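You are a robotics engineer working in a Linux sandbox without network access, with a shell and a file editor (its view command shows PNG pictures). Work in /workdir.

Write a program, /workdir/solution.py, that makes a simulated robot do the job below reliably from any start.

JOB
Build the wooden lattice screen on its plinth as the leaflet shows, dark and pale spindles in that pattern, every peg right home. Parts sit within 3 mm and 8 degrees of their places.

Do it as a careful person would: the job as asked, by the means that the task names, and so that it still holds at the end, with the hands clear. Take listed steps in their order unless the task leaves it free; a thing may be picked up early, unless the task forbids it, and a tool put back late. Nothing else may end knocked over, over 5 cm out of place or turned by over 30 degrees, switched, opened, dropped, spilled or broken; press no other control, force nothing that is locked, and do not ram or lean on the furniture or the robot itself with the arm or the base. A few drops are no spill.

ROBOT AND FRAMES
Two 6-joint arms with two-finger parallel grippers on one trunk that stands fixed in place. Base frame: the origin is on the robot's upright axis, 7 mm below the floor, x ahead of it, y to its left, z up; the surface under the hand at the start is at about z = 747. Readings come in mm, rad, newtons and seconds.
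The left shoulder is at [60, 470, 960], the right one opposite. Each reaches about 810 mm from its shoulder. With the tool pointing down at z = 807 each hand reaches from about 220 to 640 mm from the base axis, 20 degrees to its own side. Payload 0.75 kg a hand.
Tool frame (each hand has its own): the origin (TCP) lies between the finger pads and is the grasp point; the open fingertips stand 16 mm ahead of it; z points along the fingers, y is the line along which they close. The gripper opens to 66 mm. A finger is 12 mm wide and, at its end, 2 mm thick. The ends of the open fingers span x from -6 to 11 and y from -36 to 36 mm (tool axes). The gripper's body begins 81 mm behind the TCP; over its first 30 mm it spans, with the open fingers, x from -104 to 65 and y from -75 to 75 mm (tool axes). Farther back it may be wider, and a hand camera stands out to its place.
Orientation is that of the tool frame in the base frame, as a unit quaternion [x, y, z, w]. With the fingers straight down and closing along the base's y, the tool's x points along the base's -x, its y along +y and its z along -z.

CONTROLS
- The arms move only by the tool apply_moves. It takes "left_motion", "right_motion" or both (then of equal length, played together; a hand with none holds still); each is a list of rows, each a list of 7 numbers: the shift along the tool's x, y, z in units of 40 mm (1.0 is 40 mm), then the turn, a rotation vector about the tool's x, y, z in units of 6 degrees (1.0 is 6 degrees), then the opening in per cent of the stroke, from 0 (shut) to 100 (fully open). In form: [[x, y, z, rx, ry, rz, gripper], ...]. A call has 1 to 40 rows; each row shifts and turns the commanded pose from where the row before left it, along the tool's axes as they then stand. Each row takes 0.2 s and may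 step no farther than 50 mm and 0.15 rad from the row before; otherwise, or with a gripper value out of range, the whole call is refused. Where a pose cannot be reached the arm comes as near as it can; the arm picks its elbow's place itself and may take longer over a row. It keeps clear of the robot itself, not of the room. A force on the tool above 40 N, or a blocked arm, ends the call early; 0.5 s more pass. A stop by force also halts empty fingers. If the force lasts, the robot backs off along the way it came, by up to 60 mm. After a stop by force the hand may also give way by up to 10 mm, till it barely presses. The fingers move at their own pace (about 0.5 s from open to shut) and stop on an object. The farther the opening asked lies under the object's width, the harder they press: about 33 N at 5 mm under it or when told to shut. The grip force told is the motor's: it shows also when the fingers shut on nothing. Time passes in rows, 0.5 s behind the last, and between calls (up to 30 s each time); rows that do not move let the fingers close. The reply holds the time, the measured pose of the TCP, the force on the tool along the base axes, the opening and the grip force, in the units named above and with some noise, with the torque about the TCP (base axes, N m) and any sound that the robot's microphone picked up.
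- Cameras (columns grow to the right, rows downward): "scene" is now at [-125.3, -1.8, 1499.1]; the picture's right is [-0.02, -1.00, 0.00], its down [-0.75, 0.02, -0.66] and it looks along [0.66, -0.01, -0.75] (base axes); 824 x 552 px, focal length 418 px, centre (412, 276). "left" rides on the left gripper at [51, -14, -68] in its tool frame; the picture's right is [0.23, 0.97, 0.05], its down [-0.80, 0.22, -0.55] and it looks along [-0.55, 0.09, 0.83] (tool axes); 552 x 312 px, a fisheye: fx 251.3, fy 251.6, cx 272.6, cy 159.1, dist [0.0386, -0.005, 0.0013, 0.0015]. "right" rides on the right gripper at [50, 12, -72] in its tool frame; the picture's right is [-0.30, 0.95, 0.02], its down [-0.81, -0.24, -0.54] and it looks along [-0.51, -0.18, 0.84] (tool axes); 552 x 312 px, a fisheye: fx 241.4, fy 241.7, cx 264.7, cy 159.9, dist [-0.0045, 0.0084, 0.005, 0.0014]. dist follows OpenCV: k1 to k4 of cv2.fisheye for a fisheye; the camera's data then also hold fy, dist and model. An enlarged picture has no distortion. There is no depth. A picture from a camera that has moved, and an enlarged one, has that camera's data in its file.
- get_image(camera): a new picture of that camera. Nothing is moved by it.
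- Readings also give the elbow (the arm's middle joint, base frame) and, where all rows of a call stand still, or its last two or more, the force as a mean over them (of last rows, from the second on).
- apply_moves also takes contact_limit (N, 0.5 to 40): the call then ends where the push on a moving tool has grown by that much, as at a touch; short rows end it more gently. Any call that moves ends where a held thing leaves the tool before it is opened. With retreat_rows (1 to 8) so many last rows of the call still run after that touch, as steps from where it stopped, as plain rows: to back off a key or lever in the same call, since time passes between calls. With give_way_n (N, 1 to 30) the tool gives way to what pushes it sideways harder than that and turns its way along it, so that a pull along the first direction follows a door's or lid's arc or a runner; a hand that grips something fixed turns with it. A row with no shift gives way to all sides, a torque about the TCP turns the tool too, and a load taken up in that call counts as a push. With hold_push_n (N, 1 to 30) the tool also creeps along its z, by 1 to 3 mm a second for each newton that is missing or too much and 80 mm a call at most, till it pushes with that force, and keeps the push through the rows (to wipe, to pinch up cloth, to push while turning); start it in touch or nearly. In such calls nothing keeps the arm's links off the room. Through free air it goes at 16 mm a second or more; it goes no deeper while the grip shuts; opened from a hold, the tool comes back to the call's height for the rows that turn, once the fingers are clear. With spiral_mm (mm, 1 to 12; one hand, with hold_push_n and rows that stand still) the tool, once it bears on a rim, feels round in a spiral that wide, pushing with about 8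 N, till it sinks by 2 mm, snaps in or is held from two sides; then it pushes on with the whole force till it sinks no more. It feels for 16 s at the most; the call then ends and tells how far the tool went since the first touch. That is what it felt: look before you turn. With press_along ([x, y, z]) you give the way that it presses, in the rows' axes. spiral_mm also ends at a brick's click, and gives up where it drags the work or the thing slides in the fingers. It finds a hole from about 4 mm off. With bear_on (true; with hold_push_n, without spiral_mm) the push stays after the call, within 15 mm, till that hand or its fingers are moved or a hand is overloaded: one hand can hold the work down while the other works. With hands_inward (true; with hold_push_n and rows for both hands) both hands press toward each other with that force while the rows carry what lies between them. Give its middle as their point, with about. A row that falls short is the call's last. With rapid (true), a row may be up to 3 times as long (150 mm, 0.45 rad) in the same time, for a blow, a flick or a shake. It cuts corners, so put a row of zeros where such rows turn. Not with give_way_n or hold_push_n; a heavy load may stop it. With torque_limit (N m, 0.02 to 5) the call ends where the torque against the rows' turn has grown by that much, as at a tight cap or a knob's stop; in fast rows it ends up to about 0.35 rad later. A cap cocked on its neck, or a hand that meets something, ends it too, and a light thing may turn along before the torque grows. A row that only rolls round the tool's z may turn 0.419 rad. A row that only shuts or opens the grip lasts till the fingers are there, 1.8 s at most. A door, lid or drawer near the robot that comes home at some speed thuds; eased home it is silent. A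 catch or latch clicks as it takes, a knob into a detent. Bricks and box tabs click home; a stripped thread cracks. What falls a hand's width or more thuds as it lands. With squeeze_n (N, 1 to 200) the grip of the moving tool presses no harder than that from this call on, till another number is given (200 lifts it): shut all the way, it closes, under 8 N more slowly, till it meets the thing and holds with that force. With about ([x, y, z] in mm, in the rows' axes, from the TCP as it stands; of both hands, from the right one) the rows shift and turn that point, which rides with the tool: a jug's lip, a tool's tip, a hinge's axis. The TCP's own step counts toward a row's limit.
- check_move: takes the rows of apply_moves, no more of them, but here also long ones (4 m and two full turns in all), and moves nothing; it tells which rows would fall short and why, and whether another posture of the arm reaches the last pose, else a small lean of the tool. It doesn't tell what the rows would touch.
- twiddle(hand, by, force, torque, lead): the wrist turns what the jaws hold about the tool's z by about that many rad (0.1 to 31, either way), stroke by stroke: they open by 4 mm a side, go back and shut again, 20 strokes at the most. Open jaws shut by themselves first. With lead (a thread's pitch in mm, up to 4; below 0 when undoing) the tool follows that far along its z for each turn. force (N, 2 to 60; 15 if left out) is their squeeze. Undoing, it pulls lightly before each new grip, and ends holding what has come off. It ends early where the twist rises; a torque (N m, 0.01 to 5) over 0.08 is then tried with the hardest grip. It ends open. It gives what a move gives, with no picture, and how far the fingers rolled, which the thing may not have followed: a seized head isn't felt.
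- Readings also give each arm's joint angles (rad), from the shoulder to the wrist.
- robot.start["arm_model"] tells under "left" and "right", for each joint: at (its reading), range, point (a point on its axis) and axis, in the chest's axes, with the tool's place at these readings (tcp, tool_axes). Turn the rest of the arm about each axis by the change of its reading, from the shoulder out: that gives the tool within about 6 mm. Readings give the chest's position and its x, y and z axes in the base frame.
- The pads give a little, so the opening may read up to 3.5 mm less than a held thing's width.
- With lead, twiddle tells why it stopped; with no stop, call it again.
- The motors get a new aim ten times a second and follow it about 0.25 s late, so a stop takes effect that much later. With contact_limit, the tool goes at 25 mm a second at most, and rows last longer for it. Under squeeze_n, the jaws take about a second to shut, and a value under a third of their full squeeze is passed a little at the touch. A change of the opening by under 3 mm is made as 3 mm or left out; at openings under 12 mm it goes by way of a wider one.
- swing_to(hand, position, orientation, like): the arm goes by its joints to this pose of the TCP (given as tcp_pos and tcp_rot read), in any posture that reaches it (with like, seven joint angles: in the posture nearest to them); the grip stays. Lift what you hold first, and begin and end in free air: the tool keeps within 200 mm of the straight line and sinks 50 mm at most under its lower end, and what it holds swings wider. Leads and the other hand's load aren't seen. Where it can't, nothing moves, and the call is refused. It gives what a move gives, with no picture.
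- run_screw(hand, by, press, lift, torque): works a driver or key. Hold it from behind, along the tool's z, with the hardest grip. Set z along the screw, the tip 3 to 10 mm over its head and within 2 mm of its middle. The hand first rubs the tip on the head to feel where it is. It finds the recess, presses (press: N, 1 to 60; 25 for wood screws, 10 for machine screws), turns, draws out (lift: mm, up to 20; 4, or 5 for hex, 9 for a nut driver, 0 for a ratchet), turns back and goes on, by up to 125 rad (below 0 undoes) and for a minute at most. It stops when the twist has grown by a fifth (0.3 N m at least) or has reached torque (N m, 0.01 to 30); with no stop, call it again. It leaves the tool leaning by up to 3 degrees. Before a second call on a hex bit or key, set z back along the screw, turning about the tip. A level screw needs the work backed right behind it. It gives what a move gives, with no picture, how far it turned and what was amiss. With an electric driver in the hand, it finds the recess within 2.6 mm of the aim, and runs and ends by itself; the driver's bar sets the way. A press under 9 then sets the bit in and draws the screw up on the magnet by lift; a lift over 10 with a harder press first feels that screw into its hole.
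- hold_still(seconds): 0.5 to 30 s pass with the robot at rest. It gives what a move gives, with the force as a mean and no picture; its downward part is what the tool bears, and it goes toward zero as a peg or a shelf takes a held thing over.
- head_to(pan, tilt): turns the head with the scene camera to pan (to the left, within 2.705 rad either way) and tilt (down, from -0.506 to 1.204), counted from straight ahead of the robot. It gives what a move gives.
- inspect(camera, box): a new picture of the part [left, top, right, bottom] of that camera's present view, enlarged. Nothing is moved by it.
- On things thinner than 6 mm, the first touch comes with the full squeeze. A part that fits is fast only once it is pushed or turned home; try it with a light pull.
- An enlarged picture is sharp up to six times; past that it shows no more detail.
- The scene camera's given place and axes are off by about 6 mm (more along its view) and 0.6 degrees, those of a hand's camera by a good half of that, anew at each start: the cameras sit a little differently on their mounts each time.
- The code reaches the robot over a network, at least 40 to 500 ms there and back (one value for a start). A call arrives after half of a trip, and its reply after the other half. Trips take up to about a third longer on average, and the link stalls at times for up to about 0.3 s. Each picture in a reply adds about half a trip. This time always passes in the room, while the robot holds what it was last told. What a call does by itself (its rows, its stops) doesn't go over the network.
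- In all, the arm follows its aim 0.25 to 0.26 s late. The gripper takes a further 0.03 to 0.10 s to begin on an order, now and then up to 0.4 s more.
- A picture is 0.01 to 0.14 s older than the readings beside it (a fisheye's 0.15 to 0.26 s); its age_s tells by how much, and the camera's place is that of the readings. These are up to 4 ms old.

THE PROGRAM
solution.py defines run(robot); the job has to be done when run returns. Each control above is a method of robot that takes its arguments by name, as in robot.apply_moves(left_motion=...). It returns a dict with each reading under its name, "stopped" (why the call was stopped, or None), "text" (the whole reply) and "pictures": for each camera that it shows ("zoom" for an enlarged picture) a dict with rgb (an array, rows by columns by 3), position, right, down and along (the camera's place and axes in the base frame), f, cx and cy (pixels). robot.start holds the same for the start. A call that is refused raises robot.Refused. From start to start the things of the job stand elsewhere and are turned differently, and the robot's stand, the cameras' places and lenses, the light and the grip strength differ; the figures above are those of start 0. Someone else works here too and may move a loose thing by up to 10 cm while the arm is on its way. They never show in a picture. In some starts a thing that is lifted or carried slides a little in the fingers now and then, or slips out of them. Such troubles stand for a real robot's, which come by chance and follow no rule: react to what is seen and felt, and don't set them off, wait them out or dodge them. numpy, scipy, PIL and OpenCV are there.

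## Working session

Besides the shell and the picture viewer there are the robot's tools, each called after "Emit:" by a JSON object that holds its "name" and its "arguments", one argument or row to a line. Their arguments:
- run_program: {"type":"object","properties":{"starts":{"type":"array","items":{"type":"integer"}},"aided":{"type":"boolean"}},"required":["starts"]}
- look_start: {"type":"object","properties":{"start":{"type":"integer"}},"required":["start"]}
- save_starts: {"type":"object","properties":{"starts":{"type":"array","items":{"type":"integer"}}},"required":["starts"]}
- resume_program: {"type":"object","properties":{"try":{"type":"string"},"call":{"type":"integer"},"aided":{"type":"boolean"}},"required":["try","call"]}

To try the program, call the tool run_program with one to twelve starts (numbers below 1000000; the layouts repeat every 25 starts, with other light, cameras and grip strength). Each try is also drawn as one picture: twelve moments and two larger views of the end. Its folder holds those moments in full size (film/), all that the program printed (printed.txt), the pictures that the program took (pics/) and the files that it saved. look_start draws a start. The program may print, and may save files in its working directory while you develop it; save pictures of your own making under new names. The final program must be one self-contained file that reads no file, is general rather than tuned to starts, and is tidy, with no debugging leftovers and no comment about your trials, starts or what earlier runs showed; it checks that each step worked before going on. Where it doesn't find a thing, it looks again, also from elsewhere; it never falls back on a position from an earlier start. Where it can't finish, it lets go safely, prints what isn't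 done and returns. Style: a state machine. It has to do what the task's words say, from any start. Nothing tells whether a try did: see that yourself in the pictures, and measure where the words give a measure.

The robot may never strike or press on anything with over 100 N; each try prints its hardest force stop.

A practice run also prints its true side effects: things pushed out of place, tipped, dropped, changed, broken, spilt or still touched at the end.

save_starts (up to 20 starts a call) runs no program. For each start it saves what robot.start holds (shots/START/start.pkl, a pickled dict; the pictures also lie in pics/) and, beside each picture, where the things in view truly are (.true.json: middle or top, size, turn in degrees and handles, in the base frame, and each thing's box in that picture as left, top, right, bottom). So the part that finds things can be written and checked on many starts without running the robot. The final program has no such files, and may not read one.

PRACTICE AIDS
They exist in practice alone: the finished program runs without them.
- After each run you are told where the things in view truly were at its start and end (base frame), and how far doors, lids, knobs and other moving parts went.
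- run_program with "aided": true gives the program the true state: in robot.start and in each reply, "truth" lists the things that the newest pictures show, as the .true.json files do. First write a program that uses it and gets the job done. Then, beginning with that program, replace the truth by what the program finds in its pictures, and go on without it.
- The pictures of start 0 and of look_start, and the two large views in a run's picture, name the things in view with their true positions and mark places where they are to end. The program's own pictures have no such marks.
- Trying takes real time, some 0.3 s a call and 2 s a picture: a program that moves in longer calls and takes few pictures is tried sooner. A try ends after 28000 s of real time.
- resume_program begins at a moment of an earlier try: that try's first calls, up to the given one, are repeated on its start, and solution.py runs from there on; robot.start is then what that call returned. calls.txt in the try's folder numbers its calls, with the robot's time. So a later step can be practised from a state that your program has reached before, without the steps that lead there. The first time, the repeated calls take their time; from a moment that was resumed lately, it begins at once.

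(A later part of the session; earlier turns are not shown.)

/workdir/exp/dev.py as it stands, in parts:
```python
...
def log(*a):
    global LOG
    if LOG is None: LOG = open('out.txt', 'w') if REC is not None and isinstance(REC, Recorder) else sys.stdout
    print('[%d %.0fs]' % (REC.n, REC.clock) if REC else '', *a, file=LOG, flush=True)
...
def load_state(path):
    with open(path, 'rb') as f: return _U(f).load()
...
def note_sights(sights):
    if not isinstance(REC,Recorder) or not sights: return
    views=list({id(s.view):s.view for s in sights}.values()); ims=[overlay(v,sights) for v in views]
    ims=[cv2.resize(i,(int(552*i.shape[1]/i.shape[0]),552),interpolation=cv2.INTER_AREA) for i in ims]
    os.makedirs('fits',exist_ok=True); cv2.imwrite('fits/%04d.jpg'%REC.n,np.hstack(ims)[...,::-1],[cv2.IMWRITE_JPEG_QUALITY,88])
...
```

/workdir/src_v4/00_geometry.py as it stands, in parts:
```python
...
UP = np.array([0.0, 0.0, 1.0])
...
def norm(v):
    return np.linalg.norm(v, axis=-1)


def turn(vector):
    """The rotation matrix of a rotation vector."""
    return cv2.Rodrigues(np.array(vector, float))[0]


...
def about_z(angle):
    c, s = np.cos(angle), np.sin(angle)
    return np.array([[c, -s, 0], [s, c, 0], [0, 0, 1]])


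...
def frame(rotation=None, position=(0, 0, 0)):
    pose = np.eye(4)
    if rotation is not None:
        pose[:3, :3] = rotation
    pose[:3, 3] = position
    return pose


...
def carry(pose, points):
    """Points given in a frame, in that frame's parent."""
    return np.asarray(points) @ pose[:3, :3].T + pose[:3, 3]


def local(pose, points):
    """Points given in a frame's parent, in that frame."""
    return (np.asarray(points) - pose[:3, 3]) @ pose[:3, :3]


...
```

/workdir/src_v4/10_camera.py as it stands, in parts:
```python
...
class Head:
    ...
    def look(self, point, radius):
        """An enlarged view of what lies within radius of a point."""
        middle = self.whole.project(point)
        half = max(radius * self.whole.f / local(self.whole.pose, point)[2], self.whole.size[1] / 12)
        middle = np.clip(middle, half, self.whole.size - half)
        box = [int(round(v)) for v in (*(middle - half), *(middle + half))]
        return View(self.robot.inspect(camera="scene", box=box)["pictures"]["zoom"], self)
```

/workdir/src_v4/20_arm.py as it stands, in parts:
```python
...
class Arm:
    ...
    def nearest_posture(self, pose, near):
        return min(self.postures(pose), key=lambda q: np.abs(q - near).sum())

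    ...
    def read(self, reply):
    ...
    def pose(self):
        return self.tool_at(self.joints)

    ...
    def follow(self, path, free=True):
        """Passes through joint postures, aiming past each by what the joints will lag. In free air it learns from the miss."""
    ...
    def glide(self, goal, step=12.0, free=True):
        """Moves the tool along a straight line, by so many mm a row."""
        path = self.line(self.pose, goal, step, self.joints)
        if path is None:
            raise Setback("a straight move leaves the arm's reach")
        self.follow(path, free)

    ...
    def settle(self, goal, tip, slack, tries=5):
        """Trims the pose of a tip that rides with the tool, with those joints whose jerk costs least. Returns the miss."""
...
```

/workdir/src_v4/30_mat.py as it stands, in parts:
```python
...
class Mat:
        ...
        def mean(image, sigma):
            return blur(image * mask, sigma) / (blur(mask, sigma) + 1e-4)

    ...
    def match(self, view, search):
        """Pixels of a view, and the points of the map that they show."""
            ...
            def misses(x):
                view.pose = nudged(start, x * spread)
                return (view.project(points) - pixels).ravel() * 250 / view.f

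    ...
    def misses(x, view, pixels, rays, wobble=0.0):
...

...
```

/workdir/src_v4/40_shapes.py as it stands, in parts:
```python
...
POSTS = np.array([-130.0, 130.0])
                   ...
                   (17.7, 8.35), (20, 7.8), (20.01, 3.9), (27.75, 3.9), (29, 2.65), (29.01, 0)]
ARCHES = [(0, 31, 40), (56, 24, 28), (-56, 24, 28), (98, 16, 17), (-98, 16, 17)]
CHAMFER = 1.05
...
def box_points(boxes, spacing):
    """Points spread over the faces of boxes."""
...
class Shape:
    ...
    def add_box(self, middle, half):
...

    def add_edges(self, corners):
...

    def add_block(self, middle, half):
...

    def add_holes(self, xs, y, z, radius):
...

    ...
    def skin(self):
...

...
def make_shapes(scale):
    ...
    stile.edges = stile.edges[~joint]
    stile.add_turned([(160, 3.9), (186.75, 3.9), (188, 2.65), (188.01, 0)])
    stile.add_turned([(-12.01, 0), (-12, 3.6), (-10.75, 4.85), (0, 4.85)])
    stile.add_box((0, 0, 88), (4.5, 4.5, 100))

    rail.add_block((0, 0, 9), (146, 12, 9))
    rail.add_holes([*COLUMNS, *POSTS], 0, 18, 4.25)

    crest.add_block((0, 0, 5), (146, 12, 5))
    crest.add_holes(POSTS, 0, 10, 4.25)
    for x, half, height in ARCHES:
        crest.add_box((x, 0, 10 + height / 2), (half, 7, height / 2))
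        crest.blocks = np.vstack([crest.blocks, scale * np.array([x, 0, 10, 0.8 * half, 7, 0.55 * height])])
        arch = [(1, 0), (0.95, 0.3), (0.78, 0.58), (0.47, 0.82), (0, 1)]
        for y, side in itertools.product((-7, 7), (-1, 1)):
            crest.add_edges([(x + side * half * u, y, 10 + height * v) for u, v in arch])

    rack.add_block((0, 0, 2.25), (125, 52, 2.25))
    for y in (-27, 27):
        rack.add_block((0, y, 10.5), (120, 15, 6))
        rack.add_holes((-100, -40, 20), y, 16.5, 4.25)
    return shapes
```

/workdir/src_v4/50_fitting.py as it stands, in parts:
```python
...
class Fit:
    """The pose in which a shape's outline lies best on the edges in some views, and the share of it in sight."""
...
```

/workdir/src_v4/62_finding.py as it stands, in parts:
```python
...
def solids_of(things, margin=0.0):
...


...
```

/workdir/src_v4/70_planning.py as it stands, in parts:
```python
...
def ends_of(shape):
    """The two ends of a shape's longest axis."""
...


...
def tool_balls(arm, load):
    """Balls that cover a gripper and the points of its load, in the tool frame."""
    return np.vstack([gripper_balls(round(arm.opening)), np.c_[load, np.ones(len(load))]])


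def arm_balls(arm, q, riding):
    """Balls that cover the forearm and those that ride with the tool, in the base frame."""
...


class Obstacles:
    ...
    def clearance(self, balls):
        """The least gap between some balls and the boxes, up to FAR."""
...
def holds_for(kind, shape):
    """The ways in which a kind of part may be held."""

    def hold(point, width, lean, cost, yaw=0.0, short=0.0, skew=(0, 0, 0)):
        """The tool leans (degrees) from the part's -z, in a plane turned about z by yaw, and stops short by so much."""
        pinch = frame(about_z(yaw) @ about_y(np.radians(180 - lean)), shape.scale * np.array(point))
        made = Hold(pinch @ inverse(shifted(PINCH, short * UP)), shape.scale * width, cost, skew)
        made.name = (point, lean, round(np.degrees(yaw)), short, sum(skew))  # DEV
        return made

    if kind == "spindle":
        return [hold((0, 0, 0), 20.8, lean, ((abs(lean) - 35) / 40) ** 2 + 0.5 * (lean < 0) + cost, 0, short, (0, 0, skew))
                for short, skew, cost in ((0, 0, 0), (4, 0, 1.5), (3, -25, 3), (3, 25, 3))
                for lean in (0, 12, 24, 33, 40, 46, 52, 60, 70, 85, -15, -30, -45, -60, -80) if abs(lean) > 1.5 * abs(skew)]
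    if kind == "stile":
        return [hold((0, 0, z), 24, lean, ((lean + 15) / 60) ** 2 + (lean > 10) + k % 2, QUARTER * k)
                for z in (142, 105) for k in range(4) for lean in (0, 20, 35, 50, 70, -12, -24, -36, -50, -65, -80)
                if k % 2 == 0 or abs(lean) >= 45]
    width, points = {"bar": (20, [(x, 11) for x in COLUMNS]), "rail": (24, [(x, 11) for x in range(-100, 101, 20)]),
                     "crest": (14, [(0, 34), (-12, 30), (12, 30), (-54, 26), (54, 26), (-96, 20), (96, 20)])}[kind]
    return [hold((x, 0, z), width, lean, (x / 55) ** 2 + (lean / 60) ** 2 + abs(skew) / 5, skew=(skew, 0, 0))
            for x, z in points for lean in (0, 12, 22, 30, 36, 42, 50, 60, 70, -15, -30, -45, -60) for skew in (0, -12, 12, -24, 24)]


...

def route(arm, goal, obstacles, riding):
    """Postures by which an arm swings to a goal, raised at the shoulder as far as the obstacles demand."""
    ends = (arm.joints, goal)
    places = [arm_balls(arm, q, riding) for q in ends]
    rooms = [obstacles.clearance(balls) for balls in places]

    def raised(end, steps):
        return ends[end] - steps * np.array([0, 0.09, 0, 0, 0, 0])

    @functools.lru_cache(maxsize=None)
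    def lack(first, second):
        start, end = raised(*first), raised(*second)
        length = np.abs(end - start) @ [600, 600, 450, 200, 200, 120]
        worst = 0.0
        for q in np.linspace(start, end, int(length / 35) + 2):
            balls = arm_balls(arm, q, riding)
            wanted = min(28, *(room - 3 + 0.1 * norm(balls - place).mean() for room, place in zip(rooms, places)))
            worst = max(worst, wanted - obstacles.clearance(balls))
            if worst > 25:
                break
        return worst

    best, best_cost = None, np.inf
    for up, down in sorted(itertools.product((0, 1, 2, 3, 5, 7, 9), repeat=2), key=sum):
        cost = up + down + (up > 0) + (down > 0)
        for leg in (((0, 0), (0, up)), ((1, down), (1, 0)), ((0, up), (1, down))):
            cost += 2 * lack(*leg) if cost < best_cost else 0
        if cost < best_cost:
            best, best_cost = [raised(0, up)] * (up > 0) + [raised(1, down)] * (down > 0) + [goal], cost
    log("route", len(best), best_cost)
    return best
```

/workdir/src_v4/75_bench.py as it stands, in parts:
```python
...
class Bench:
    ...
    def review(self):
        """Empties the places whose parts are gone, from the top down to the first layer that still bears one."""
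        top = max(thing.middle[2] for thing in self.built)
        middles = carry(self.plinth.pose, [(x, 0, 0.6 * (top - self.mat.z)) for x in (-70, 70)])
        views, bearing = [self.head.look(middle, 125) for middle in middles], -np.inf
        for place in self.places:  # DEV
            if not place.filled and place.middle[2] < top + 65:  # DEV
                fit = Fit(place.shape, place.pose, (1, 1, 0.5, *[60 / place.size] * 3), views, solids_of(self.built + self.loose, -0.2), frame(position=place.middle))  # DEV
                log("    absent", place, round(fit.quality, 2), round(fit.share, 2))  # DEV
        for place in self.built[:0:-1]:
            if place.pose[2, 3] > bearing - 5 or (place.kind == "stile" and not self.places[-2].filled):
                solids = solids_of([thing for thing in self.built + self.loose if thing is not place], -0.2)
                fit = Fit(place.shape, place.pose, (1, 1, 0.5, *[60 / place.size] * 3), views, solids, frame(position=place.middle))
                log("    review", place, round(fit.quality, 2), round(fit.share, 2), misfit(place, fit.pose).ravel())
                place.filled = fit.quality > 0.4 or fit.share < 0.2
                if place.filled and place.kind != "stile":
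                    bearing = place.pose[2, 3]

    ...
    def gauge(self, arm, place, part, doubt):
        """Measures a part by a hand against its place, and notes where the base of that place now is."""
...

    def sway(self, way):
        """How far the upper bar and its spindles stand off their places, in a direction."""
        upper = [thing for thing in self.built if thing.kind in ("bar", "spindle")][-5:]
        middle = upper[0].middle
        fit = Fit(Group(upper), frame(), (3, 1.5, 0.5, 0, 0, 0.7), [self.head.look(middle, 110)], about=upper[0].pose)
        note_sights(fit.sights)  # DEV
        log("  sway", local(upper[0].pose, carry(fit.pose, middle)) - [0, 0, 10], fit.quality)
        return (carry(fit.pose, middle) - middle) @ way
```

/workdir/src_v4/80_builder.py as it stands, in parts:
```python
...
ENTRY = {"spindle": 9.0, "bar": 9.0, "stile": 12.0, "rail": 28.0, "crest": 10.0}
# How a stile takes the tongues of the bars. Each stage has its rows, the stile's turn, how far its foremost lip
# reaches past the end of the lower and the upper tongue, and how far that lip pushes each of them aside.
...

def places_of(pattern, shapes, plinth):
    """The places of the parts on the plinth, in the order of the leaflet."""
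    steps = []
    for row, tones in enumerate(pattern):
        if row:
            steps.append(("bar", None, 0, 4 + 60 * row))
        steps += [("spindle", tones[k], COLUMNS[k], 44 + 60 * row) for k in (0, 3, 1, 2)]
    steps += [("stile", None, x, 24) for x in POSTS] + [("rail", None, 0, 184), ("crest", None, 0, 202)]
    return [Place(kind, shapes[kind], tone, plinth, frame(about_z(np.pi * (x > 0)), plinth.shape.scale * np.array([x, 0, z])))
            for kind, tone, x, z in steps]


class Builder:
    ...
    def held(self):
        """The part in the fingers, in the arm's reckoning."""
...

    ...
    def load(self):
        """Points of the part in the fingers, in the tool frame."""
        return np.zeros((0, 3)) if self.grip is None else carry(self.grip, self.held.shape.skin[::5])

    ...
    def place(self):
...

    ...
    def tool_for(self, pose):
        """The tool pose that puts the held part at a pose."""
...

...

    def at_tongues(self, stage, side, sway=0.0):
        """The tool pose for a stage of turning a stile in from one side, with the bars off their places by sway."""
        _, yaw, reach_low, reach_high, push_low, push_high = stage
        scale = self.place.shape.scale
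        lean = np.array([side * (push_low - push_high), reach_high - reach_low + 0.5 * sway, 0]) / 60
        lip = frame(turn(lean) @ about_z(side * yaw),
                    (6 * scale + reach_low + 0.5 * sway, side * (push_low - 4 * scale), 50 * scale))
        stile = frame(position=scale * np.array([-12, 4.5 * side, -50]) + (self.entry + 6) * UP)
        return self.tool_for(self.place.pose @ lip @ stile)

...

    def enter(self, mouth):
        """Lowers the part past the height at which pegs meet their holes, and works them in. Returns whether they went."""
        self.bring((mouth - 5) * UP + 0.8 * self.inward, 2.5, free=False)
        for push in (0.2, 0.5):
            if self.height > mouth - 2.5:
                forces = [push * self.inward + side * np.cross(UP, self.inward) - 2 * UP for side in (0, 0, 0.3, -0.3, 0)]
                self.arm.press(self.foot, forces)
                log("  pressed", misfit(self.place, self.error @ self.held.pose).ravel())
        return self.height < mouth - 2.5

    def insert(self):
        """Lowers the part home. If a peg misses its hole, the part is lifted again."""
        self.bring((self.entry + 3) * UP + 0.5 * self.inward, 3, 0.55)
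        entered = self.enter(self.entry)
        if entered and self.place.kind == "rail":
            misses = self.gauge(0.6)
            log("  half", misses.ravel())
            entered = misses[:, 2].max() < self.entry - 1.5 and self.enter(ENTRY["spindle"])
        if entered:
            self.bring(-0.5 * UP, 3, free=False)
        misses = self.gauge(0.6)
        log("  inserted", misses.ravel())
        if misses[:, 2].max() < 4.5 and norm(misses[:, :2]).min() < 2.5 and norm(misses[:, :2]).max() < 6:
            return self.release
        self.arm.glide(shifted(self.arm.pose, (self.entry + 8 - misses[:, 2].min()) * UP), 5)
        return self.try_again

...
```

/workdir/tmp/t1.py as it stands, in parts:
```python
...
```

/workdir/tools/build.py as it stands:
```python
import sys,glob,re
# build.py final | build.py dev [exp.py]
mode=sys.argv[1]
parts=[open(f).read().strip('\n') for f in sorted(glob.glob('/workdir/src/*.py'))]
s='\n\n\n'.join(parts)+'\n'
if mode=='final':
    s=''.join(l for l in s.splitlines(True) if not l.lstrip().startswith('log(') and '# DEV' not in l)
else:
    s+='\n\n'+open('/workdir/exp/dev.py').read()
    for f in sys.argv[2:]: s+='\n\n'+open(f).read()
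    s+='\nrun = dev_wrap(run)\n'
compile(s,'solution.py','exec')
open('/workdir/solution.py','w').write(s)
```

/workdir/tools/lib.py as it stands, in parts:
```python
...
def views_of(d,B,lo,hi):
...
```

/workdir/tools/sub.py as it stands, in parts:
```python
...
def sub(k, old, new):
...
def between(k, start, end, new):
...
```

View /workdir/tmp/a.png

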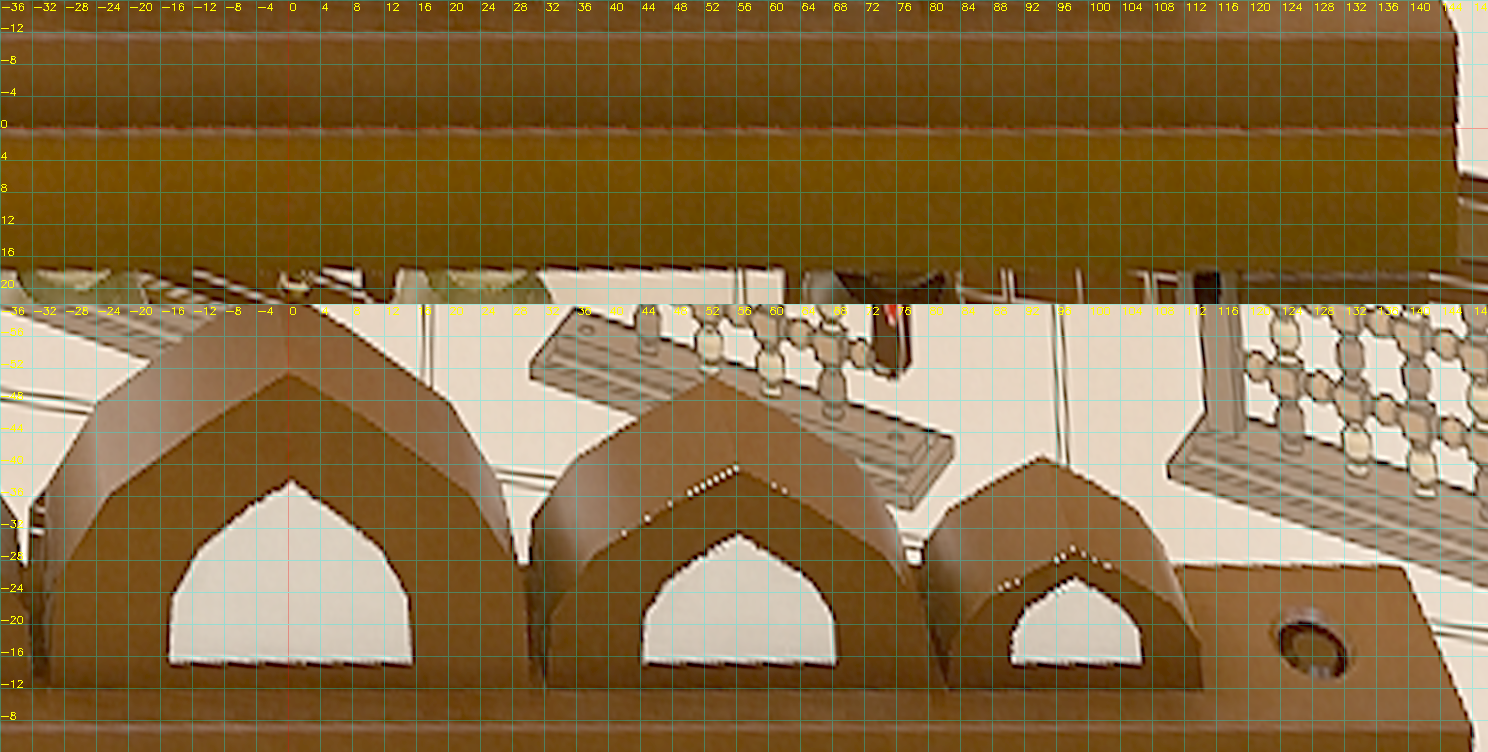

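```bash
cd /workdir && cat src/50_fitting.py; sed -n 1,75p src/62_finding.py; cat tools/sub.py
```

```text
# ---------------------------------------------------------------- fitting a shape to pictures

BINS = 8


class Edges:
    """The edges in a picture."""

    def __init__(self, rgb):
        red, green, blue = cv2.split(np.log(rgb.astype(np.float32) + 14))
        tones = cv2.merge([0.5 * (red + green), 2.2 * (red - green), green - blue])
        self.tones = blur(tones, 0.8)
        gx, gy = (cv2.Sobel(cv2.pyrDown(tones), -1, k, 1 - k) / 8 for k in (1, 0))
        xx, xy, yy = (sum(cv2.split(product)) for product in (gx * gx, gx * gy, gy * gy))
        angles = np.arange(BINS, dtype=np.float32) * np.pi / BINS
        across = [np.sqrt(c * c * xx + 2 * c * s * xy + s * s * yy + 1e-6)
                  for c, s in zip(np.cos(angles), np.sin(angles))]
        clear = [np.maximum(across[k] - 1.5 * across[k - BINS // 2], 0) for k in range(BINS)]
        floor = 0.02 + blur(np.sqrt(xx + yy), 4)
        self.clear = [np.uint8(255 * c / (c + floor)) for c in clear]
        self.maps = {}

    def near(self, u, v, normals, radius):
        """How clear an edge with the normal's direction lies within so many pixels of each pixel."""
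        if radius not in self.maps:
            disc = cv2.getStructuringElement(cv2.MORPH_ELLIPSE, (2 * (radius // 4) + 1,) * 2)
            self.maps[radius] = np.array([blur(cv2.dilate(c, disc), radius / 4) for c in self.clear])
        _, rows, columns = self.maps[radius].shape
        bins = np.round(np.arctan2(normals[..., 1], normals[..., 0]) * BINS / np.pi).astype(np.int32) % BINS
        u, v = (np.clip(w * 0.5 + 0.5, 0, n - 1).astype(np.int32) for w, n in ((u, columns), (v, rows)))
        return self.maps[radius].take((bins[..., None] * rows + v) * columns + u)


class Sight:
    """The outline of a shape in one view, and how it moves with the unknowns of a fit."""

    def __init__(self, view, shape, pose_of, solids, x):
        self.view, self.shape, self.x = view, shape, x
        pose = pose_of(x)
        points, tangents = shape.outline(local(pose, view.eye))
        seen = view.inside(view.project(carry(pose, points)), 4)
        seen[seen] = ~hidden(carry(pose, points[seen]), view.eye, np.vstack([solids, view.solids]))
        points, tangents, self.share = points[seen], tangents[seen], seen.mean()
        self.pixels, slope = jacobian(lambda x: view.project(carry(pose_of(x), points)).ravel(), x)
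        self.pixels, self.slope = self.pixels.reshape(-1, 2), slope.reshape(-1, 2, len(x))
        self.along = unit(view.project(carry(pose, points + 0.1 * tangents)) - self.pixels)
        self.normals = self.along[:, ::-1] * [1, -1]
        self.zoom = view.f / np.median(np.r_[norm(carry(pose, points) - view.eye), norm(pose[:3, 3] - view.eye)])

    def scores(self, xs, radius):
        """The summed clearness of the edges under the outline, for many values of the unknowns."""
        some = slice(None, None, len(self.pixels) // 120 + 1)
        steps = np.float32(xs - self.x).T
        u, v = (np.float32(self.pixels[some, k, None]) + np.float32(self.slope[some, k]) @ steps for k in (0, 1))
        return self.view.edges.near(u, v, self.normals[some], radius).sum(0) * some.step / 255

    def find_edges(self, search):
        """The clearest edges across the outline at each of its points: their offsets and their clearness."""
        offsets = np.arange(-search - 2, search + 3)
        grid = self.pixels[:, None] + offsets[:, None] * self.normals[:, None]
        colours = sum(cv2.remap(self.view.edges.tones, np.float32(grid + k * self.along[:, None]), None,
                                cv2.INTER_LINEAR, borderMode=cv2.BORDER_REPLICATE) for k in (-2, 0, 2)) / 3
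        steep = norm(colours[:, 2:] - colours[:, :-2])
        three = np.array([steep[:, :-2], steep[:, 1:-1], steep[:, 2:]])
        floor = 0.015 + 1.5 * np.percentile(steep, 40, axis=1, keepdims=True)
        clear = np.where(three.argmax(0) == 1, three[1] ** 2 / (three[1] ** 2 + floor ** 2), 0)
        clear *= np.sqrt(three[1] / (cv2.dilate(three[1], np.ones((1, 9))) + 1e-6))
        best = np.argsort(-clear, axis=1)[:, :4]
        self.offsets = np.take_along_axis(offsets[2:-2] + np.clip(peak_offset(three), -1, 1), best, 1)
        self.clear = np.take_along_axis(clear, best, 1)
        self.rate = (self.slope * self.normals[..., None]).sum(1)

    def misses(self, x, tolerance):
        """For each point, how far off its likeliest edge is, and how much that counts."""
        miss = self.offsets - (self.rate @ (x - self.x))[:, None]
        weight = self.clear / (1 + (miss / tolerance) ** 2) ** 2
        best = weight.argmax(1)[:, None]
        return np.take_along_axis(miss, best, 1)[:, 0], np.take_along_axis(weight, best, 1)[:, 0]


class Doubt:
    """The ways in which a pose may be off: shifts, turns (degrees) and growth, in and about a frame."""

    def __init__(self, about, spread):
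        self.about, self.back, self.spread = about, inverse(about), spread
        spread = np.r_[spread, 0][:7] * np.array([1, 1, 1, *[np.pi / 180] * 3, 1])
        self.basis = np.diag(spread)[:, spread > 0]
        self.size = self.basis.shape[1]

    def __call__(self, x):
        step = self.basis @ x
        return self.about @ frame(turn(step[3:6]) * (1 + step[6]), step[:3]) @ self.back


def sights_of(subjects, x):
    """The sights worth having of some subjects, each a view, a shape, its pose by the unknowns, and solids."""
    sights = [Sight(*subject, x) for subject in subjects]
    return [sight for sight in sights if len(sight.pixels) >= 10]


def search(subjects, x, free=1.0):
    """Tries many values of the free unknowns at random, and then others ever closer round the best of them."""
    sights, dice = sights_of(subjects, x), np.random.default_rng(0)
    if not sights:
        return x
    moves = free * np.sqrt(np.max([(sight.slope ** 2).sum(1).mean(0) for sight in sights], 0)) + 1e-6
    count = sum(len(sight.pixels) for sight in sights)
    xs = np.vstack([x, x + 1.2 * free * dice.normal(size=(2500, len(x)))])
    for radius in (13, 13, 6, 6, 3, 3)[0 if moves.max() > 20 else 2:]:
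        score = sum(sight.scores(xs, radius) for sight in sights) / count
        best = xs[np.argsort(0.002 * (xs ** 2).sum(1) - score)[:30]]
        jitter = free * np.minimum(0.5 * radius / moves, 0.5)
        xs = np.vstack([best, np.repeat(best, 25, 0) + jitter * dice.normal(size=(750, len(x)))])
    return best[0]


def refine(subjects, x):
    """Draws the outlines onto the edges near them. Returns the unknowns and the sights, each with its weights."""
    for tolerances in ((5, 4, 3, 2), (2, 1.5, 1.5, 1.5)):
        sights = sights_of(subjects, x)
        for sight in sights:
            sight.find_edges(9)
        for tolerance in tolerances:
            normal, pull = np.eye(len(x)), -x
            for sight in sights:
                miss, weight = sight.misses(x, tolerance)
                weighed = sight.rate.T * weight / (1.5 + 0.25 * sight.zoom) ** 2
                normal, pull = normal + weighed @ sight.rate, pull + weighed @ miss
            x = x + np.linalg.solve(normal, pull)
    for sight in sights:
        sight.weights = sight.misses(x, 2.5)[1]
        sight.end = x  # DEV
    return x, sights


def quality_of(sights):
    """The share of some outlines that lies on edges."""
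    return np.concatenate([[0.0], *(sight.weights for sight in sights)]).mean()


class Fit:
    """The pose in which a shape's outline lies best on the edges in some views, and the share of it in sight."""

    def __init__(self, shape, start, spread, views, solids=np.zeros((0, 6, 4)), about=None):
        doubt = Doubt(start if about is None else about, spread)
        subjects = [(view, shape, lambda x: doubt(x) @ start, solids) for view in views
                    if view.inside(view.project(carry(start, shape.skin))).mean() > 0.1]
        x, self.sights = refine(subjects, search(subjects, np.zeros(doubt.size)))
        self.pose = doubt(x) @ start
        self.growth = norm(self.pose[:3, 0])
        self.pose[:3, :3] /= self.growth
        self.quality = quality_of(self.sights)
        self.share = max((sight.share for sight in self.sights), default=0.0)


class Group:
    """Several things as one shape, in the base frame."""

    def __init__(self, things):
        self.things = things
        self.skin = np.vstack([thing.skin for thing in things])

    def outline(self, eye):
        rows = []
        for thing in self.things:
            points, tangents = thing.shape.outline(local(thing.pose, eye))
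            points, tangents = carry(thing.pose, points), tangents @ thing.pose[:3, :3].T
            others = solids_of([other for other in self.things if other is not thing], -0.2)
            rows.append(np.c_[points, tangents][~hidden(points, eye, others)])
        return np.hsplit(np.vstack(rows), 2)


class Gauging:
    """A part by a hand and the things that are to take it, as the scene camera and that hand's camera show them.

    shift is how the seat has moved, and error leads from where the arm reckons a pose to where it is.
    pose is the part's, in the arm's reckoning.
    """

    def __init__(self, scene, close, seat, others, mouth, part, doubt):
        shift, error = Doubt(mouth, (2, 2, 0, 0, 0, 0.7)), Doubt(mouth, (1.5, 1.5, 1.5, 0.2, 0.2, 0.2))
        group, behind, before = Group(seat), solids_of(seat + others, -0.2), solids_of([part] + others, 1.5)
        subjects = [(scene, group, lambda x: shift(x[:3]), before),
                    (close, group, lambda x: inverse(error(x[3:9])) @ shift(x[:3]), before),
                    (scene, part.shape, lambda x: error(x[3:9]) @ doubt(x[9:]) @ part.pose, behind),
                    (close, part.shape, lambda x: doubt(x[9:]) @ part.pose, behind)]
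        stages = np.repeat([0, 1, 2], [3, 6, doubt.size])
        x = np.zeros(len(stages))
        for stage, some in enumerate((subjects[:1], subjects[1:2], subjects[2:])):
            x = search(some, x, stages == stage)
        x, self.sights = refine(subjects, x)
        self.shift, self.error, self.pose = shift(x[:3]), error(x[3:9]), doubt(x[9:]) @ part.pose
        self.seat_quality = quality_of([sight for sight in self.sights if sight.shape is group])
        self.quality = quality_of([sight for sight in self.sights if sight.shape is not group])
        log("  gauge", [(len(s.weights), round(float(s.weights.mean()), 2)) for s in self.sights], "shift", x[:3] * [2, 2, .7], "err", x[3:9] * np.repeat([1.5, .2], 3), "part", deg6((doubt.basis @ x[9:])[:6]))
        note_sights(self.sights)  # DEV
# ---------------------------------------------------------------- finding the parts

QUARTER = np.pi / 2
FACES = {"plinth": [[(0, 0)]], "rack": [[(0, 0), (0, 2)]], "bar": [[(0, 0), (1, 0)]], "rail": [[(0, 0), (1, 0)]],
         "crest": [[(0, 0)], [(1, 0)], [(1, 2)]], "stile": [list(itertools.product(range(4), (0, 2)))]}
SURE = {"plinth": 0.62, "rack": 0.54, "bar": 0.66, "rail": 0.7, "crest": 0.54, "stile": 0.56, "spindle": 0.55}
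CORNERS = np.array(list(itertools.product((-1, 1), repeat=3)))


class Thing:
    """A thing, where it was last seen."""

    pegged = False

    def __init__(self, kind, shape, pose, tone=None):
        self.kind, self.shape, self.pose, self.tone = kind, shape, pose, tone

    def __str__(self):
        return f"{self.tone} {self.kind}" if self.tone else self.kind

    @property
    def skin(self):
        return carry(self.pose, self.shape.skin)

    @property
    def size(self):
        return norm(np.ptp(self.shape.skin, axis=0))

    @property
    def middle(self):
        return carry(self.pose, (self.shape.skin.min(0) + self.shape.skin.max(0)) / 2)

    @property
    def lead_ins(self):
        """The poses by way of which it may be brought here or taken away."""
        return [shifted(self.pose, 42 * UP)]


class Place(Thing):
    """A part as it is to sit on a base: the plinth, a rack or the mat."""

    def __init__(self, kind, shape, tone, base, seat):
        self.kind, self.shape, self.tone, self.base, self.seat = kind, shape, tone, base, seat
        self.pegged = not isinstance(base, Mat)
        self.tongued = kind == "stile" and self.pegged and base.kind == "plinth"
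        self.risk = 3.5 if kind in ("spindle", "stile") and seat[2, 2] < 0.5 else 2.0
        self.filled = False

    @property
    def pose(self):
        return self.base.pose @ self.seat

    @property
    def lead_ins(self):
        if self.tongued:
            return [self.pose @ frame(about_z(0.5 * side), (-11, -10 * side, 18)) for side in (-1, 1)]
        return super().lead_ins


def slab(pose, middle, half):
    shape = Shape(1.0)
    shape.add_box(middle, half)
    return Thing("fixture", shape, pose)


def solids_of(things, margin=0.0):
    return np.vstack([np.zeros((0, 6, 4)), *(box_planes(t.pose, t.shape.boxes, margin) for t in things)])


def peaks(score, count, radius):
    """The cells of the highest peaks of a map."""
    tops = np.argwhere(score == cv2.dilate(score, np.ones((2 * radius + 1,) * 2)))
    return tops[np.argsort(-score[tuple(tops.T)])[:count]]


import glob
def path(k): return glob.glob('/workdir/src/%s*'%k)[0]
def sub(k, old, new):
    s=open(path(k)).read(); assert s.count(old)==1,(k,old,s.count(old)); open(path(k),'w').write(s.replace(old,new))
def between(k, start, end, new):
    s=open(path(k)).read(); i=s.index(start); j=s.index(end,i) if end else len(s); open(path(k),'w').write(s[:i]+new+s[j:])
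```

```bash
cd /workdir && cat > tmp/t4.py <<'E'
exec(open('/workdir/tools/lib.py').read())
import re
def tongues(b,views):
    out=[]; built=b.bench.built
    for bar in [t for t in built if t.kind=='bar']:
        fit=Fit(bar.shape,bar.pose,(3,2,0.3,1,0.1,1),views,solids_of([t for t in built+[b.held] if t is not bar],-0.2),frame(bar.pose[:3,:3],bar.middle))
        ends=local(b.place.pose,carry(fit.pose,ends_of(bar.shape))); out.append(np.r_[ends[ends[:,0].argmin()],fit.quality])
    return np.array(out)
for s in (33,45,28,38,43,47):
  d='025_start%d'%s; L=open('/workdir/runs/%s/out.txt'%d).read().split('\n')
  ns=[int(re.match(r'\[(\d+)',l)[1]) for l in L if ' sway ' in l]
  sts=sorted(int(f[:-4]) for f in os.listdir('/workdir/runs/%s/st'%d))
  for a,c in zip(ns[::2],ns[1::2]):
    st=max(k for k in sts if k<a); b,n=load_state('/workdir/runs/%s/st/%d.pkl'%(d,st))
    vs=views_of(d,b.bench,a-3,a); r=[tongues(b,[v]) for v in vs]
    vs=views_of(d,b.bench,c,c); r.append(tongues(b,vs))
    print(s,a,'side',b.job.give.lead_in,*[x[:,[0,1,3]].ravel().round(1) for x in r])
E
python3 tmp/t4.py
```

```text
33 724 side 1 [ 5.8 -0.3  0.6  6.4 -0.5  0.7] [ 6.4 -0.1  0.7  6.8  0.   0.5] [ 5.9 -0.7  0.7  6.3 -0.3  0.7] [6.4 0.3 0.6 6.9 1.  0.7]
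33 770 side 1 [ 6.4  0.4  0.7  7.4 -1.9  0.4] [ 6.   0.   0.   5.9 -1.1  0.7] [ 6.4 -0.2  0.7  7.3 -2.2  0.3] [ 6.5 -0.8  0.6  7.8 -2.1  0.3]
45 669 side 0 [5.7 0.6 0.7 5.6 0.3 0.7] [ 5.7 -0.   0.   5.7 -0.   0. ] [5.7 0.7 0.7 5.5 0.3 0.7] [5.8 1.2 0.6 6.2 0.6 0.7]
45 774 side 0 [ 4.9  0.   0.6  4.6 -0.   0.6] [5.7 0.  0.  5.7 0.  0. ] [5.  0.  0.6 4.7 0.  0.7] [ 5.6 -0.6  0.6  5.7 -1.1  0.6]
28 715 side 0 [6.1 0.9 0.7 5.8 0.5 0.7] [ 5.1 -1.1  0.6  4.5 -1.   0.6] [6.1 1.  0.7 5.8 0.9 0.7] [6.2 0.8 0.6 6.1 0.6 0.7]
28 762 side 0 [5.3 0.5 0.7 5.5 0.9 0.7] [5.9 0.  0.  7.  8.3 0.4] [5.4 0.4 0.6 5.6 1.  0.7] [5.5 0.4 0.7 5.7 0.3 0.7]
28 808 side 0 [5.6 0.9 0.7 5.8 0.7 0.7] [ 5.6  0.9  0.7  5.3 -0.2  0.4] [5.7 0.5 0.6 5.8 0.7 0.7] [ 6.2  0.5  0.7  9.5 -2.8  0.7]
28 824 side 0 [ 6.3  0.7  0.7  7.  -0.1  0.7] [ 5.9  0.8  0.7  5.4 -0.9  0.4] [6.4 0.8 0.7 7.  0.1 0.7] [ 6.7  0.4  0.6 11.  -2.8  0.6]
28 840 side 0 [ 6.2  0.6  0.7  6.9 -0.8  0.7] [6.2 1.  0.6 5.3 2.3 0.3] [ 6.2  0.6  0.7  6.9 -0.7  0.7] [ 6.4 -0.7  0.7 11.  -4.7  0.6]
28 856 side 0 [ 6.7  0.1  0.7  7.5 -1.2  0.7] [ 5.8  0.7  0.7  5.6 -0.2  0.3] [ 6.8  0.2  0.7  7.5 -1.1  0.7] [ 6.9 -0.8  0.6  7.6 -1.4  0.7]
38 562 side 0 [5.8 0.2 0.7 6.3 0.8 0.7] [6.7 0.5 0.7 7.4 0.9 0.7] [ 5.9 -0.1  0.7  6.4  0.8  0.7] [6.  2.5 0.7 6.7 2.  0.7]
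38 607 side 0 [ 5.7  0.1  0.7  5.1 -0.3  0.7] [ 6.  -1.   0.8  5.   0.6  0.8] [ 5.7 -0.2  0.7  5.1 -0.5  0.7] [ 6.1 -0.2  0.6  6.1 -0.7  0.7]
43 580 side 0 [6.4 0.4 0.7 6.6 0.  0.7] [ 6.4 -0.3  0.7  7.3 -0.3  0.6] [6.3 0.4 0.7 6.6 0.2 0.7] [ 6.7  2.1  0.6 11.4  2.8  0.7]
43 596 side 0 [6.8 1.3 0.6 7.4 1.  0.7] [6.8 0.6 0.7 7.9 0.4 0.6] [6.9 1.5 0.7 7.4 0.8 0.7] [6.8 1.9 0.6 7.3 1.3 0.7]
43 706 side 0 [7.1 0.7 0.7 6.6 0.9 0.7] [8.  1.3 0.6 6.6 1.8 0.5] [7.1 0.7 0.6 6.6 0.8 0.7] [7.3 1.6 0.6 7.2 0.2 0.7]
47 620 side 0 [ 5.6 -0.6  0.6  6.1 -0.7  0.7] [ 5.1 -0.7  0.7  5.8 -1.   0.6] [ 5.8  0.2  0.6  6.1 -0.6  0.7] [5.9 1.2 0.6 6.3 0.2 0.7]
47 663 side 0 [5.1 0.4 0.6 4.7 0.8 0.7] [ 5.7 -0.   0.   4.8  0.9  0.7] [5.  0.6 0.6 4.6 0.8 0.7] [5.4 0.3 0.6 5.6 0.1 0.6]
```

```bash
cd /workdir && cat > tmp/e1.py <<'E'
exec(open('/workdir/tools/sub.py').read())
# crest model
sub('40','ARCHES = [(0, 31, 40), (56, 24, 28), (-56, 24, 28), (98, 16, 17), (-98, 16, 17)]','ARCHES = [(0, 30, 39.5), (56, 24, 27.5), (-56, 24, 27.5), (98, 16, 17.5), (-98, 16, 17.5)]')
between('40','    crest.add_block((0, 0, 5)','    rack.add_block((0, 0, 2.25)','''    crest.add_block((0, 0, 6), (146, 12, 6))
    crest.add_holes(POSTS, 0, 12, 4.25)
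    for x, half, height in ARCHES:
        crest.add_box((x, 0, 12 + height / 2), (half, 7, height / 2))
        crest.blocks = np.vstack([crest.blocks, scale * np.array([x, 0, 12, 0.75 * half, 7, 0.6 * height])])
        arch = [(0, 0), (1, 0), (1, 0.33), (0.75, 0.62), (0, 1)]
        for y, side in itertools.product((-7, 7), (-1, 1)):
            crest.add_edges([(x + side * half * u, y, 12 + height * v) for u, v in arch[1:]])
            crest.add_edges([(x + side * half * u / 2, y, 15 + 0.59 * height * v) for u, v in arch])

''')
sub('70','[(0, 34), (-12, 30), (12, 30), (-54, 26), (54, 26), (-96, 20), (96, 20)]','[(0, 35), (-12, 31), (12, 31), (-54, 27), (54, 27), (-96, 21), (96, 21)]')
# route
between('70','def route(',None,'''def route(arm, goal, obstacles, riding):
    """Postures by which an arm swings to a goal, raised at the shoulder as far as the obstacles demand."""
    ends = (tuple(arm.joints), tuple(goal))
    places = [arm_balls(arm, q, riding) for q in ends]
    rooms = [obstacles.clearance(balls) for balls in places]

    @functools.lru_cache(maxsize=None)
    def risk(start, end):
        """The cost of the room that is lacking on the way from one posture to another."""
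        change, share, total = np.subtract(end, start), 0.0, 0.0
        length = np.abs(change) @ [600, 600, 450, 200, 200, 120]
        while share < 1 and total < 200 and length > 0:
            balls = arm_balls(arm, start + share * change, riding)
            room = obstacles.clearance(balls)
            wanted = min(28, *(least - 2 + 0.25 * norm(balls - place).mean() for least, place in zip(rooms, places)))
            step = max(room, 8)
            total += max(np.exp(-room / 8) - np.exp(-wanted / 8), 0) * step
            share += step / length
        return total

    @functools.lru_cache(maxsize=None)
    def raised(end, steps):
        """A posture above an end, to the side from which it is best come at."""
        options = [tuple(end + 0.09 * steps * np.array([side, -1, 0, 0, 0, 0])) for side in (0, -0.4, 0.4)]
        return options[0] if risk(end, options[0]) < 1 else min(options, key=lambda q: risk(end, q))

    best, best_cost = None, np.inf
    for up, down in sorted(itertools.product((0, 1, 2, 3, 5, 7, 9), repeat=2), key=sum):
        cost = up + down + (up > 0) + (down > 0)
        if cost < best_cost:
            first, last = raised(ends[0], up), raised(ends[1], down)
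            for leg in ((ends[0], first), (ends[1], last), (first, last)):
                cost += risk(*leg) if cost < best_cost else 0
        if cost < best_cost:
            best, best_cost = [first] * (up > 0) + [last] * (down > 0) + [ends[1]], cost
    log("route", len(best), best_cost)
    return np.array(best)
''')
sub('70','np.c_[load, np.ones(len(load))]','np.c_[load, np.full(len(load), 2.0)]')
sub('80','carry(self.grip, self.held.shape.skin[::5])','carry(self.grip, box_points(self.held.shape.boxes, 16))')
# review
sub('75','place.filled = fit.quality > 0.4 or fit.share < 0.2','place.filled = fit.quality > 0.48 or fit.share < 0.2')
between('75','    def sway(self',None,'''    def tongues(self, place, stile):
        """Where the ends of the two bars are at a stile's place, in that place's frame."""
        bars, ends = [thing for thing in self.built if thing.kind == "bar"], []
        view = self.head.look(carry(place.pose, [100, 0, 80]), 110)
        for bar in bars:
            solids = solids_of([thing for thing in self.built + [stile] if thing is not bar], -0.2)
            fit = Fit(bar.shape, bar.pose, (3, 2.5, 0.3, 1, 0.1, 1), [view], solids, frame(bar.pose[:3, :3], bar.middle))
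            ends.append(min(local(place.pose, carry(fit.pose, ends_of(bar.shape))), key=lambda end: end[0])[:2])
            note_sights(fit.sights)  # DEV
        log("  tongues", np.ravel(ends))
        return np.array(ends)
''')
between('80','# How a stile takes','\n\ndef places_of','''# The stages by which a stile takes the tongues of the bars. Each has the stile's turn and then, for the lower
# and the upper tongue, how far the foremost lip of the groove reaches past its end and pushes it aside.
OUTSIDE, BESIDE, PUSHING, TOUCHING, AROUND = np.array([(0.5, -4, -3.5, -4, -4), (0.5, 2.2, -3.5, 2.6, -4), (0.45, 2.1, 1.5, 2.6, 3.8),
                                                       (0.42, 2.2, 0, 2.8, 0.5), (0.15, 4.3, 0.4, 4.8, 0.5)])
''')
between('80','    def at_tongues(','    def enter(','''    @property
    def side(self):
        """The side from which a stile is turned in."""
        return (-1, 1)[self.job.give.lead_in]

    def lip(self, side):
        """Where a lip of the raised stile's groove passes the two bars, in the stile's frame."""
        return self.place.shape.scale * np.array([(12, -4.65 * side, z) for z in (50, 110)]) - (self.entry + 6) * UP

    def overlap(self, side, tongues):
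        """How far a lip reaches past the end of each tongue, and past its side."""
        lip = local(self.place.pose, carry(self.error @ self.held.pose, self.lip(side)))[:, :2]
        return (lip - tongues) * [1, side] + [0, 3.9 * self.place.shape.scale]

    def at_tongues(self, stage, tongues):
        """The tool pose for a stage of turning a stile in."""
        scale = self.place.shape.scale
        low, high = tongues + (stage[1:].reshape(2, 2) - [0, 3.9 * scale]) * [1, self.side]
        lean = turn(np.cross(UP, np.r_[high - low, 0]) / (60 * scale))
        lip = frame(lean @ about_z(self.side * stage[0]), (*low, 50 * scale))
        return self.tool_for(self.place.pose @ lip @ frame(position=-self.lip(self.side)[0]))

    def engage(self):
        """Lays one lip of the stile's groove against the tongues."""
        arm, tongues = self.arm, self.bench.tongues(self.place, self.held)
        arm.glide(self.at_tongues(OUTSIDE, tongues))
        self.gauge(0.5)
        beside = self.at_tongues(BESIDE, tongues)
        arm.glide(beside, 3)
        arm.settle(beside, frame(position=local(arm.pose, self.held.middle)), (0.8, 0.8, 2, 0.012, 0.012, 0.05))
        arm.glide(self.at_tongues(PUSHING, tongues), 2)
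        return self.turn_in

    def turn_in(self):
        """Turns the other lip round the tongues, which lean on the first. If one stays outside, the stile backs off."""
        arm, tongues = self.arm, self.bench.tongues(self.place, self.held)
        log("  pushed", self.overlap(self.side, tongues).ravel())
        tongues[:, 1] += self.side * np.clip(self.overlap(self.side, tongues)[:, 1].max(), -1, 1)
        stages = np.linspace(TOUCHING, AROUND, 8)
        arm.follow([arm.nearest_posture(self.at_tongues(stage, tongues), arm.joints) for stage in stages], False)
        depths = self.overlap(-self.side, self.bench.tongues(self.place, self.held))[:, 0]
        log("  turned", self.overlap(self.side, tongues).ravel() - AROUND[1:], "depths", depths)
        if depths.min() > 1.2:
            return self.insert
        stages = np.vstack([stages[::-1], np.linspace(TOUCHING, TOUCHING + BESIDE - PUSHING, 5), TOUCHING + OUTSIDE - PUSHING])
        arm.follow([arm.nearest_posture(self.at_tongues(stage, tongues), arm.joints) for stage in stages], False)
        return self.try_again

''')
sub('80','if misses[:, 2].max() < 4.5 and','if misses[:, 2].max() < 5.5 and')
E
python3 tmp/e1.py && python3 tools/build.py dev && python3 tools/names.py | head -1 && time python3 tmp/t1.py 025_start28 745 | tail -14; python3 tmp/t1.py 025_start33 754 | grep -E "route|leg|^[0-2]?[0-9]\." 
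```

```text
undefined set()
25.1 bar [ 545.74 -271.43  839.76] [-0.09 -0.01  1.  ]
leg [0.19 0.43 1.51 0.68 1.1  1.6 ]
25.1 bar [ 545.74 -271.43  839.76] [-0.09 -0.01  1.  ]
23.7 bar [ 544.1  -270.01  835.58] [-0.08 -0.01  1.  ]
22.7 bar [ 542.42 -268.59  831.41] [-0.07 -0.01  1.  ]
20.9 bar [ 540.71 -267.19  827.25] [-0.06 -0.01  1.  ]
19.4 bar [ 538.95 -265.81  823.1 ] [-0.06 -0.01  1.  ]
18.3 bar [ 537.16 -264.44  818.96] [-0.05 -0.01  1.  ]
17.2 bar [ 535.33 -263.09  814.83] [-0.04 -0.01  1.  ]
16.2 bar [ 533.47 -261.75  810.71] [-0.03 -0.01  1.  ]
15.2 bar [ 531.57 -260.43  806.6 ] [-0.02 -0.    1.  ]
14.2 bar [ 529.63 -259.12  802.49] [-0.02 -0.    1.  ]
13.2 bar [ 527.65 -257.83  798.4 ] [-0.01 -0.    1.  ]
12.2 bar [ 525.64 -256.56  794.32] [-0.  0.  1.]
 route 2 6.688270038772172
leg [ 0.76  0.35  1.28 -0.94  0.91 -1.68]
29.6 rack [ 493.87 -296.81  805.2 ] [-0.01 -0.    1.  ]
leg [ 0.87  0.62  1.28 -0.94  0.91 -1.68]
25.3 bar [ 576.07 -113.88  870.75] [-0.08 -0.09  0.99]
21.2 bar [ 570.95 -110.58  855.75] [-0.07 -0.07  1.  ]
18.4 bar [ 565.57 -107.63  840.82] [-0.05 -0.05  1.  ]
14.6 bar [ 559.94 -105.02  825.95] [-0.03 -0.04  1.  ]
13.2 bar [ 554.07 -102.76  811.17] [-0.02 -0.02  1.  ]
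12.0 bar [ 547.97 -100.86  796.47] [-0.  0.  1.]
real	0m0.605s
user	0m0.595s
sys	0m0.048s
```

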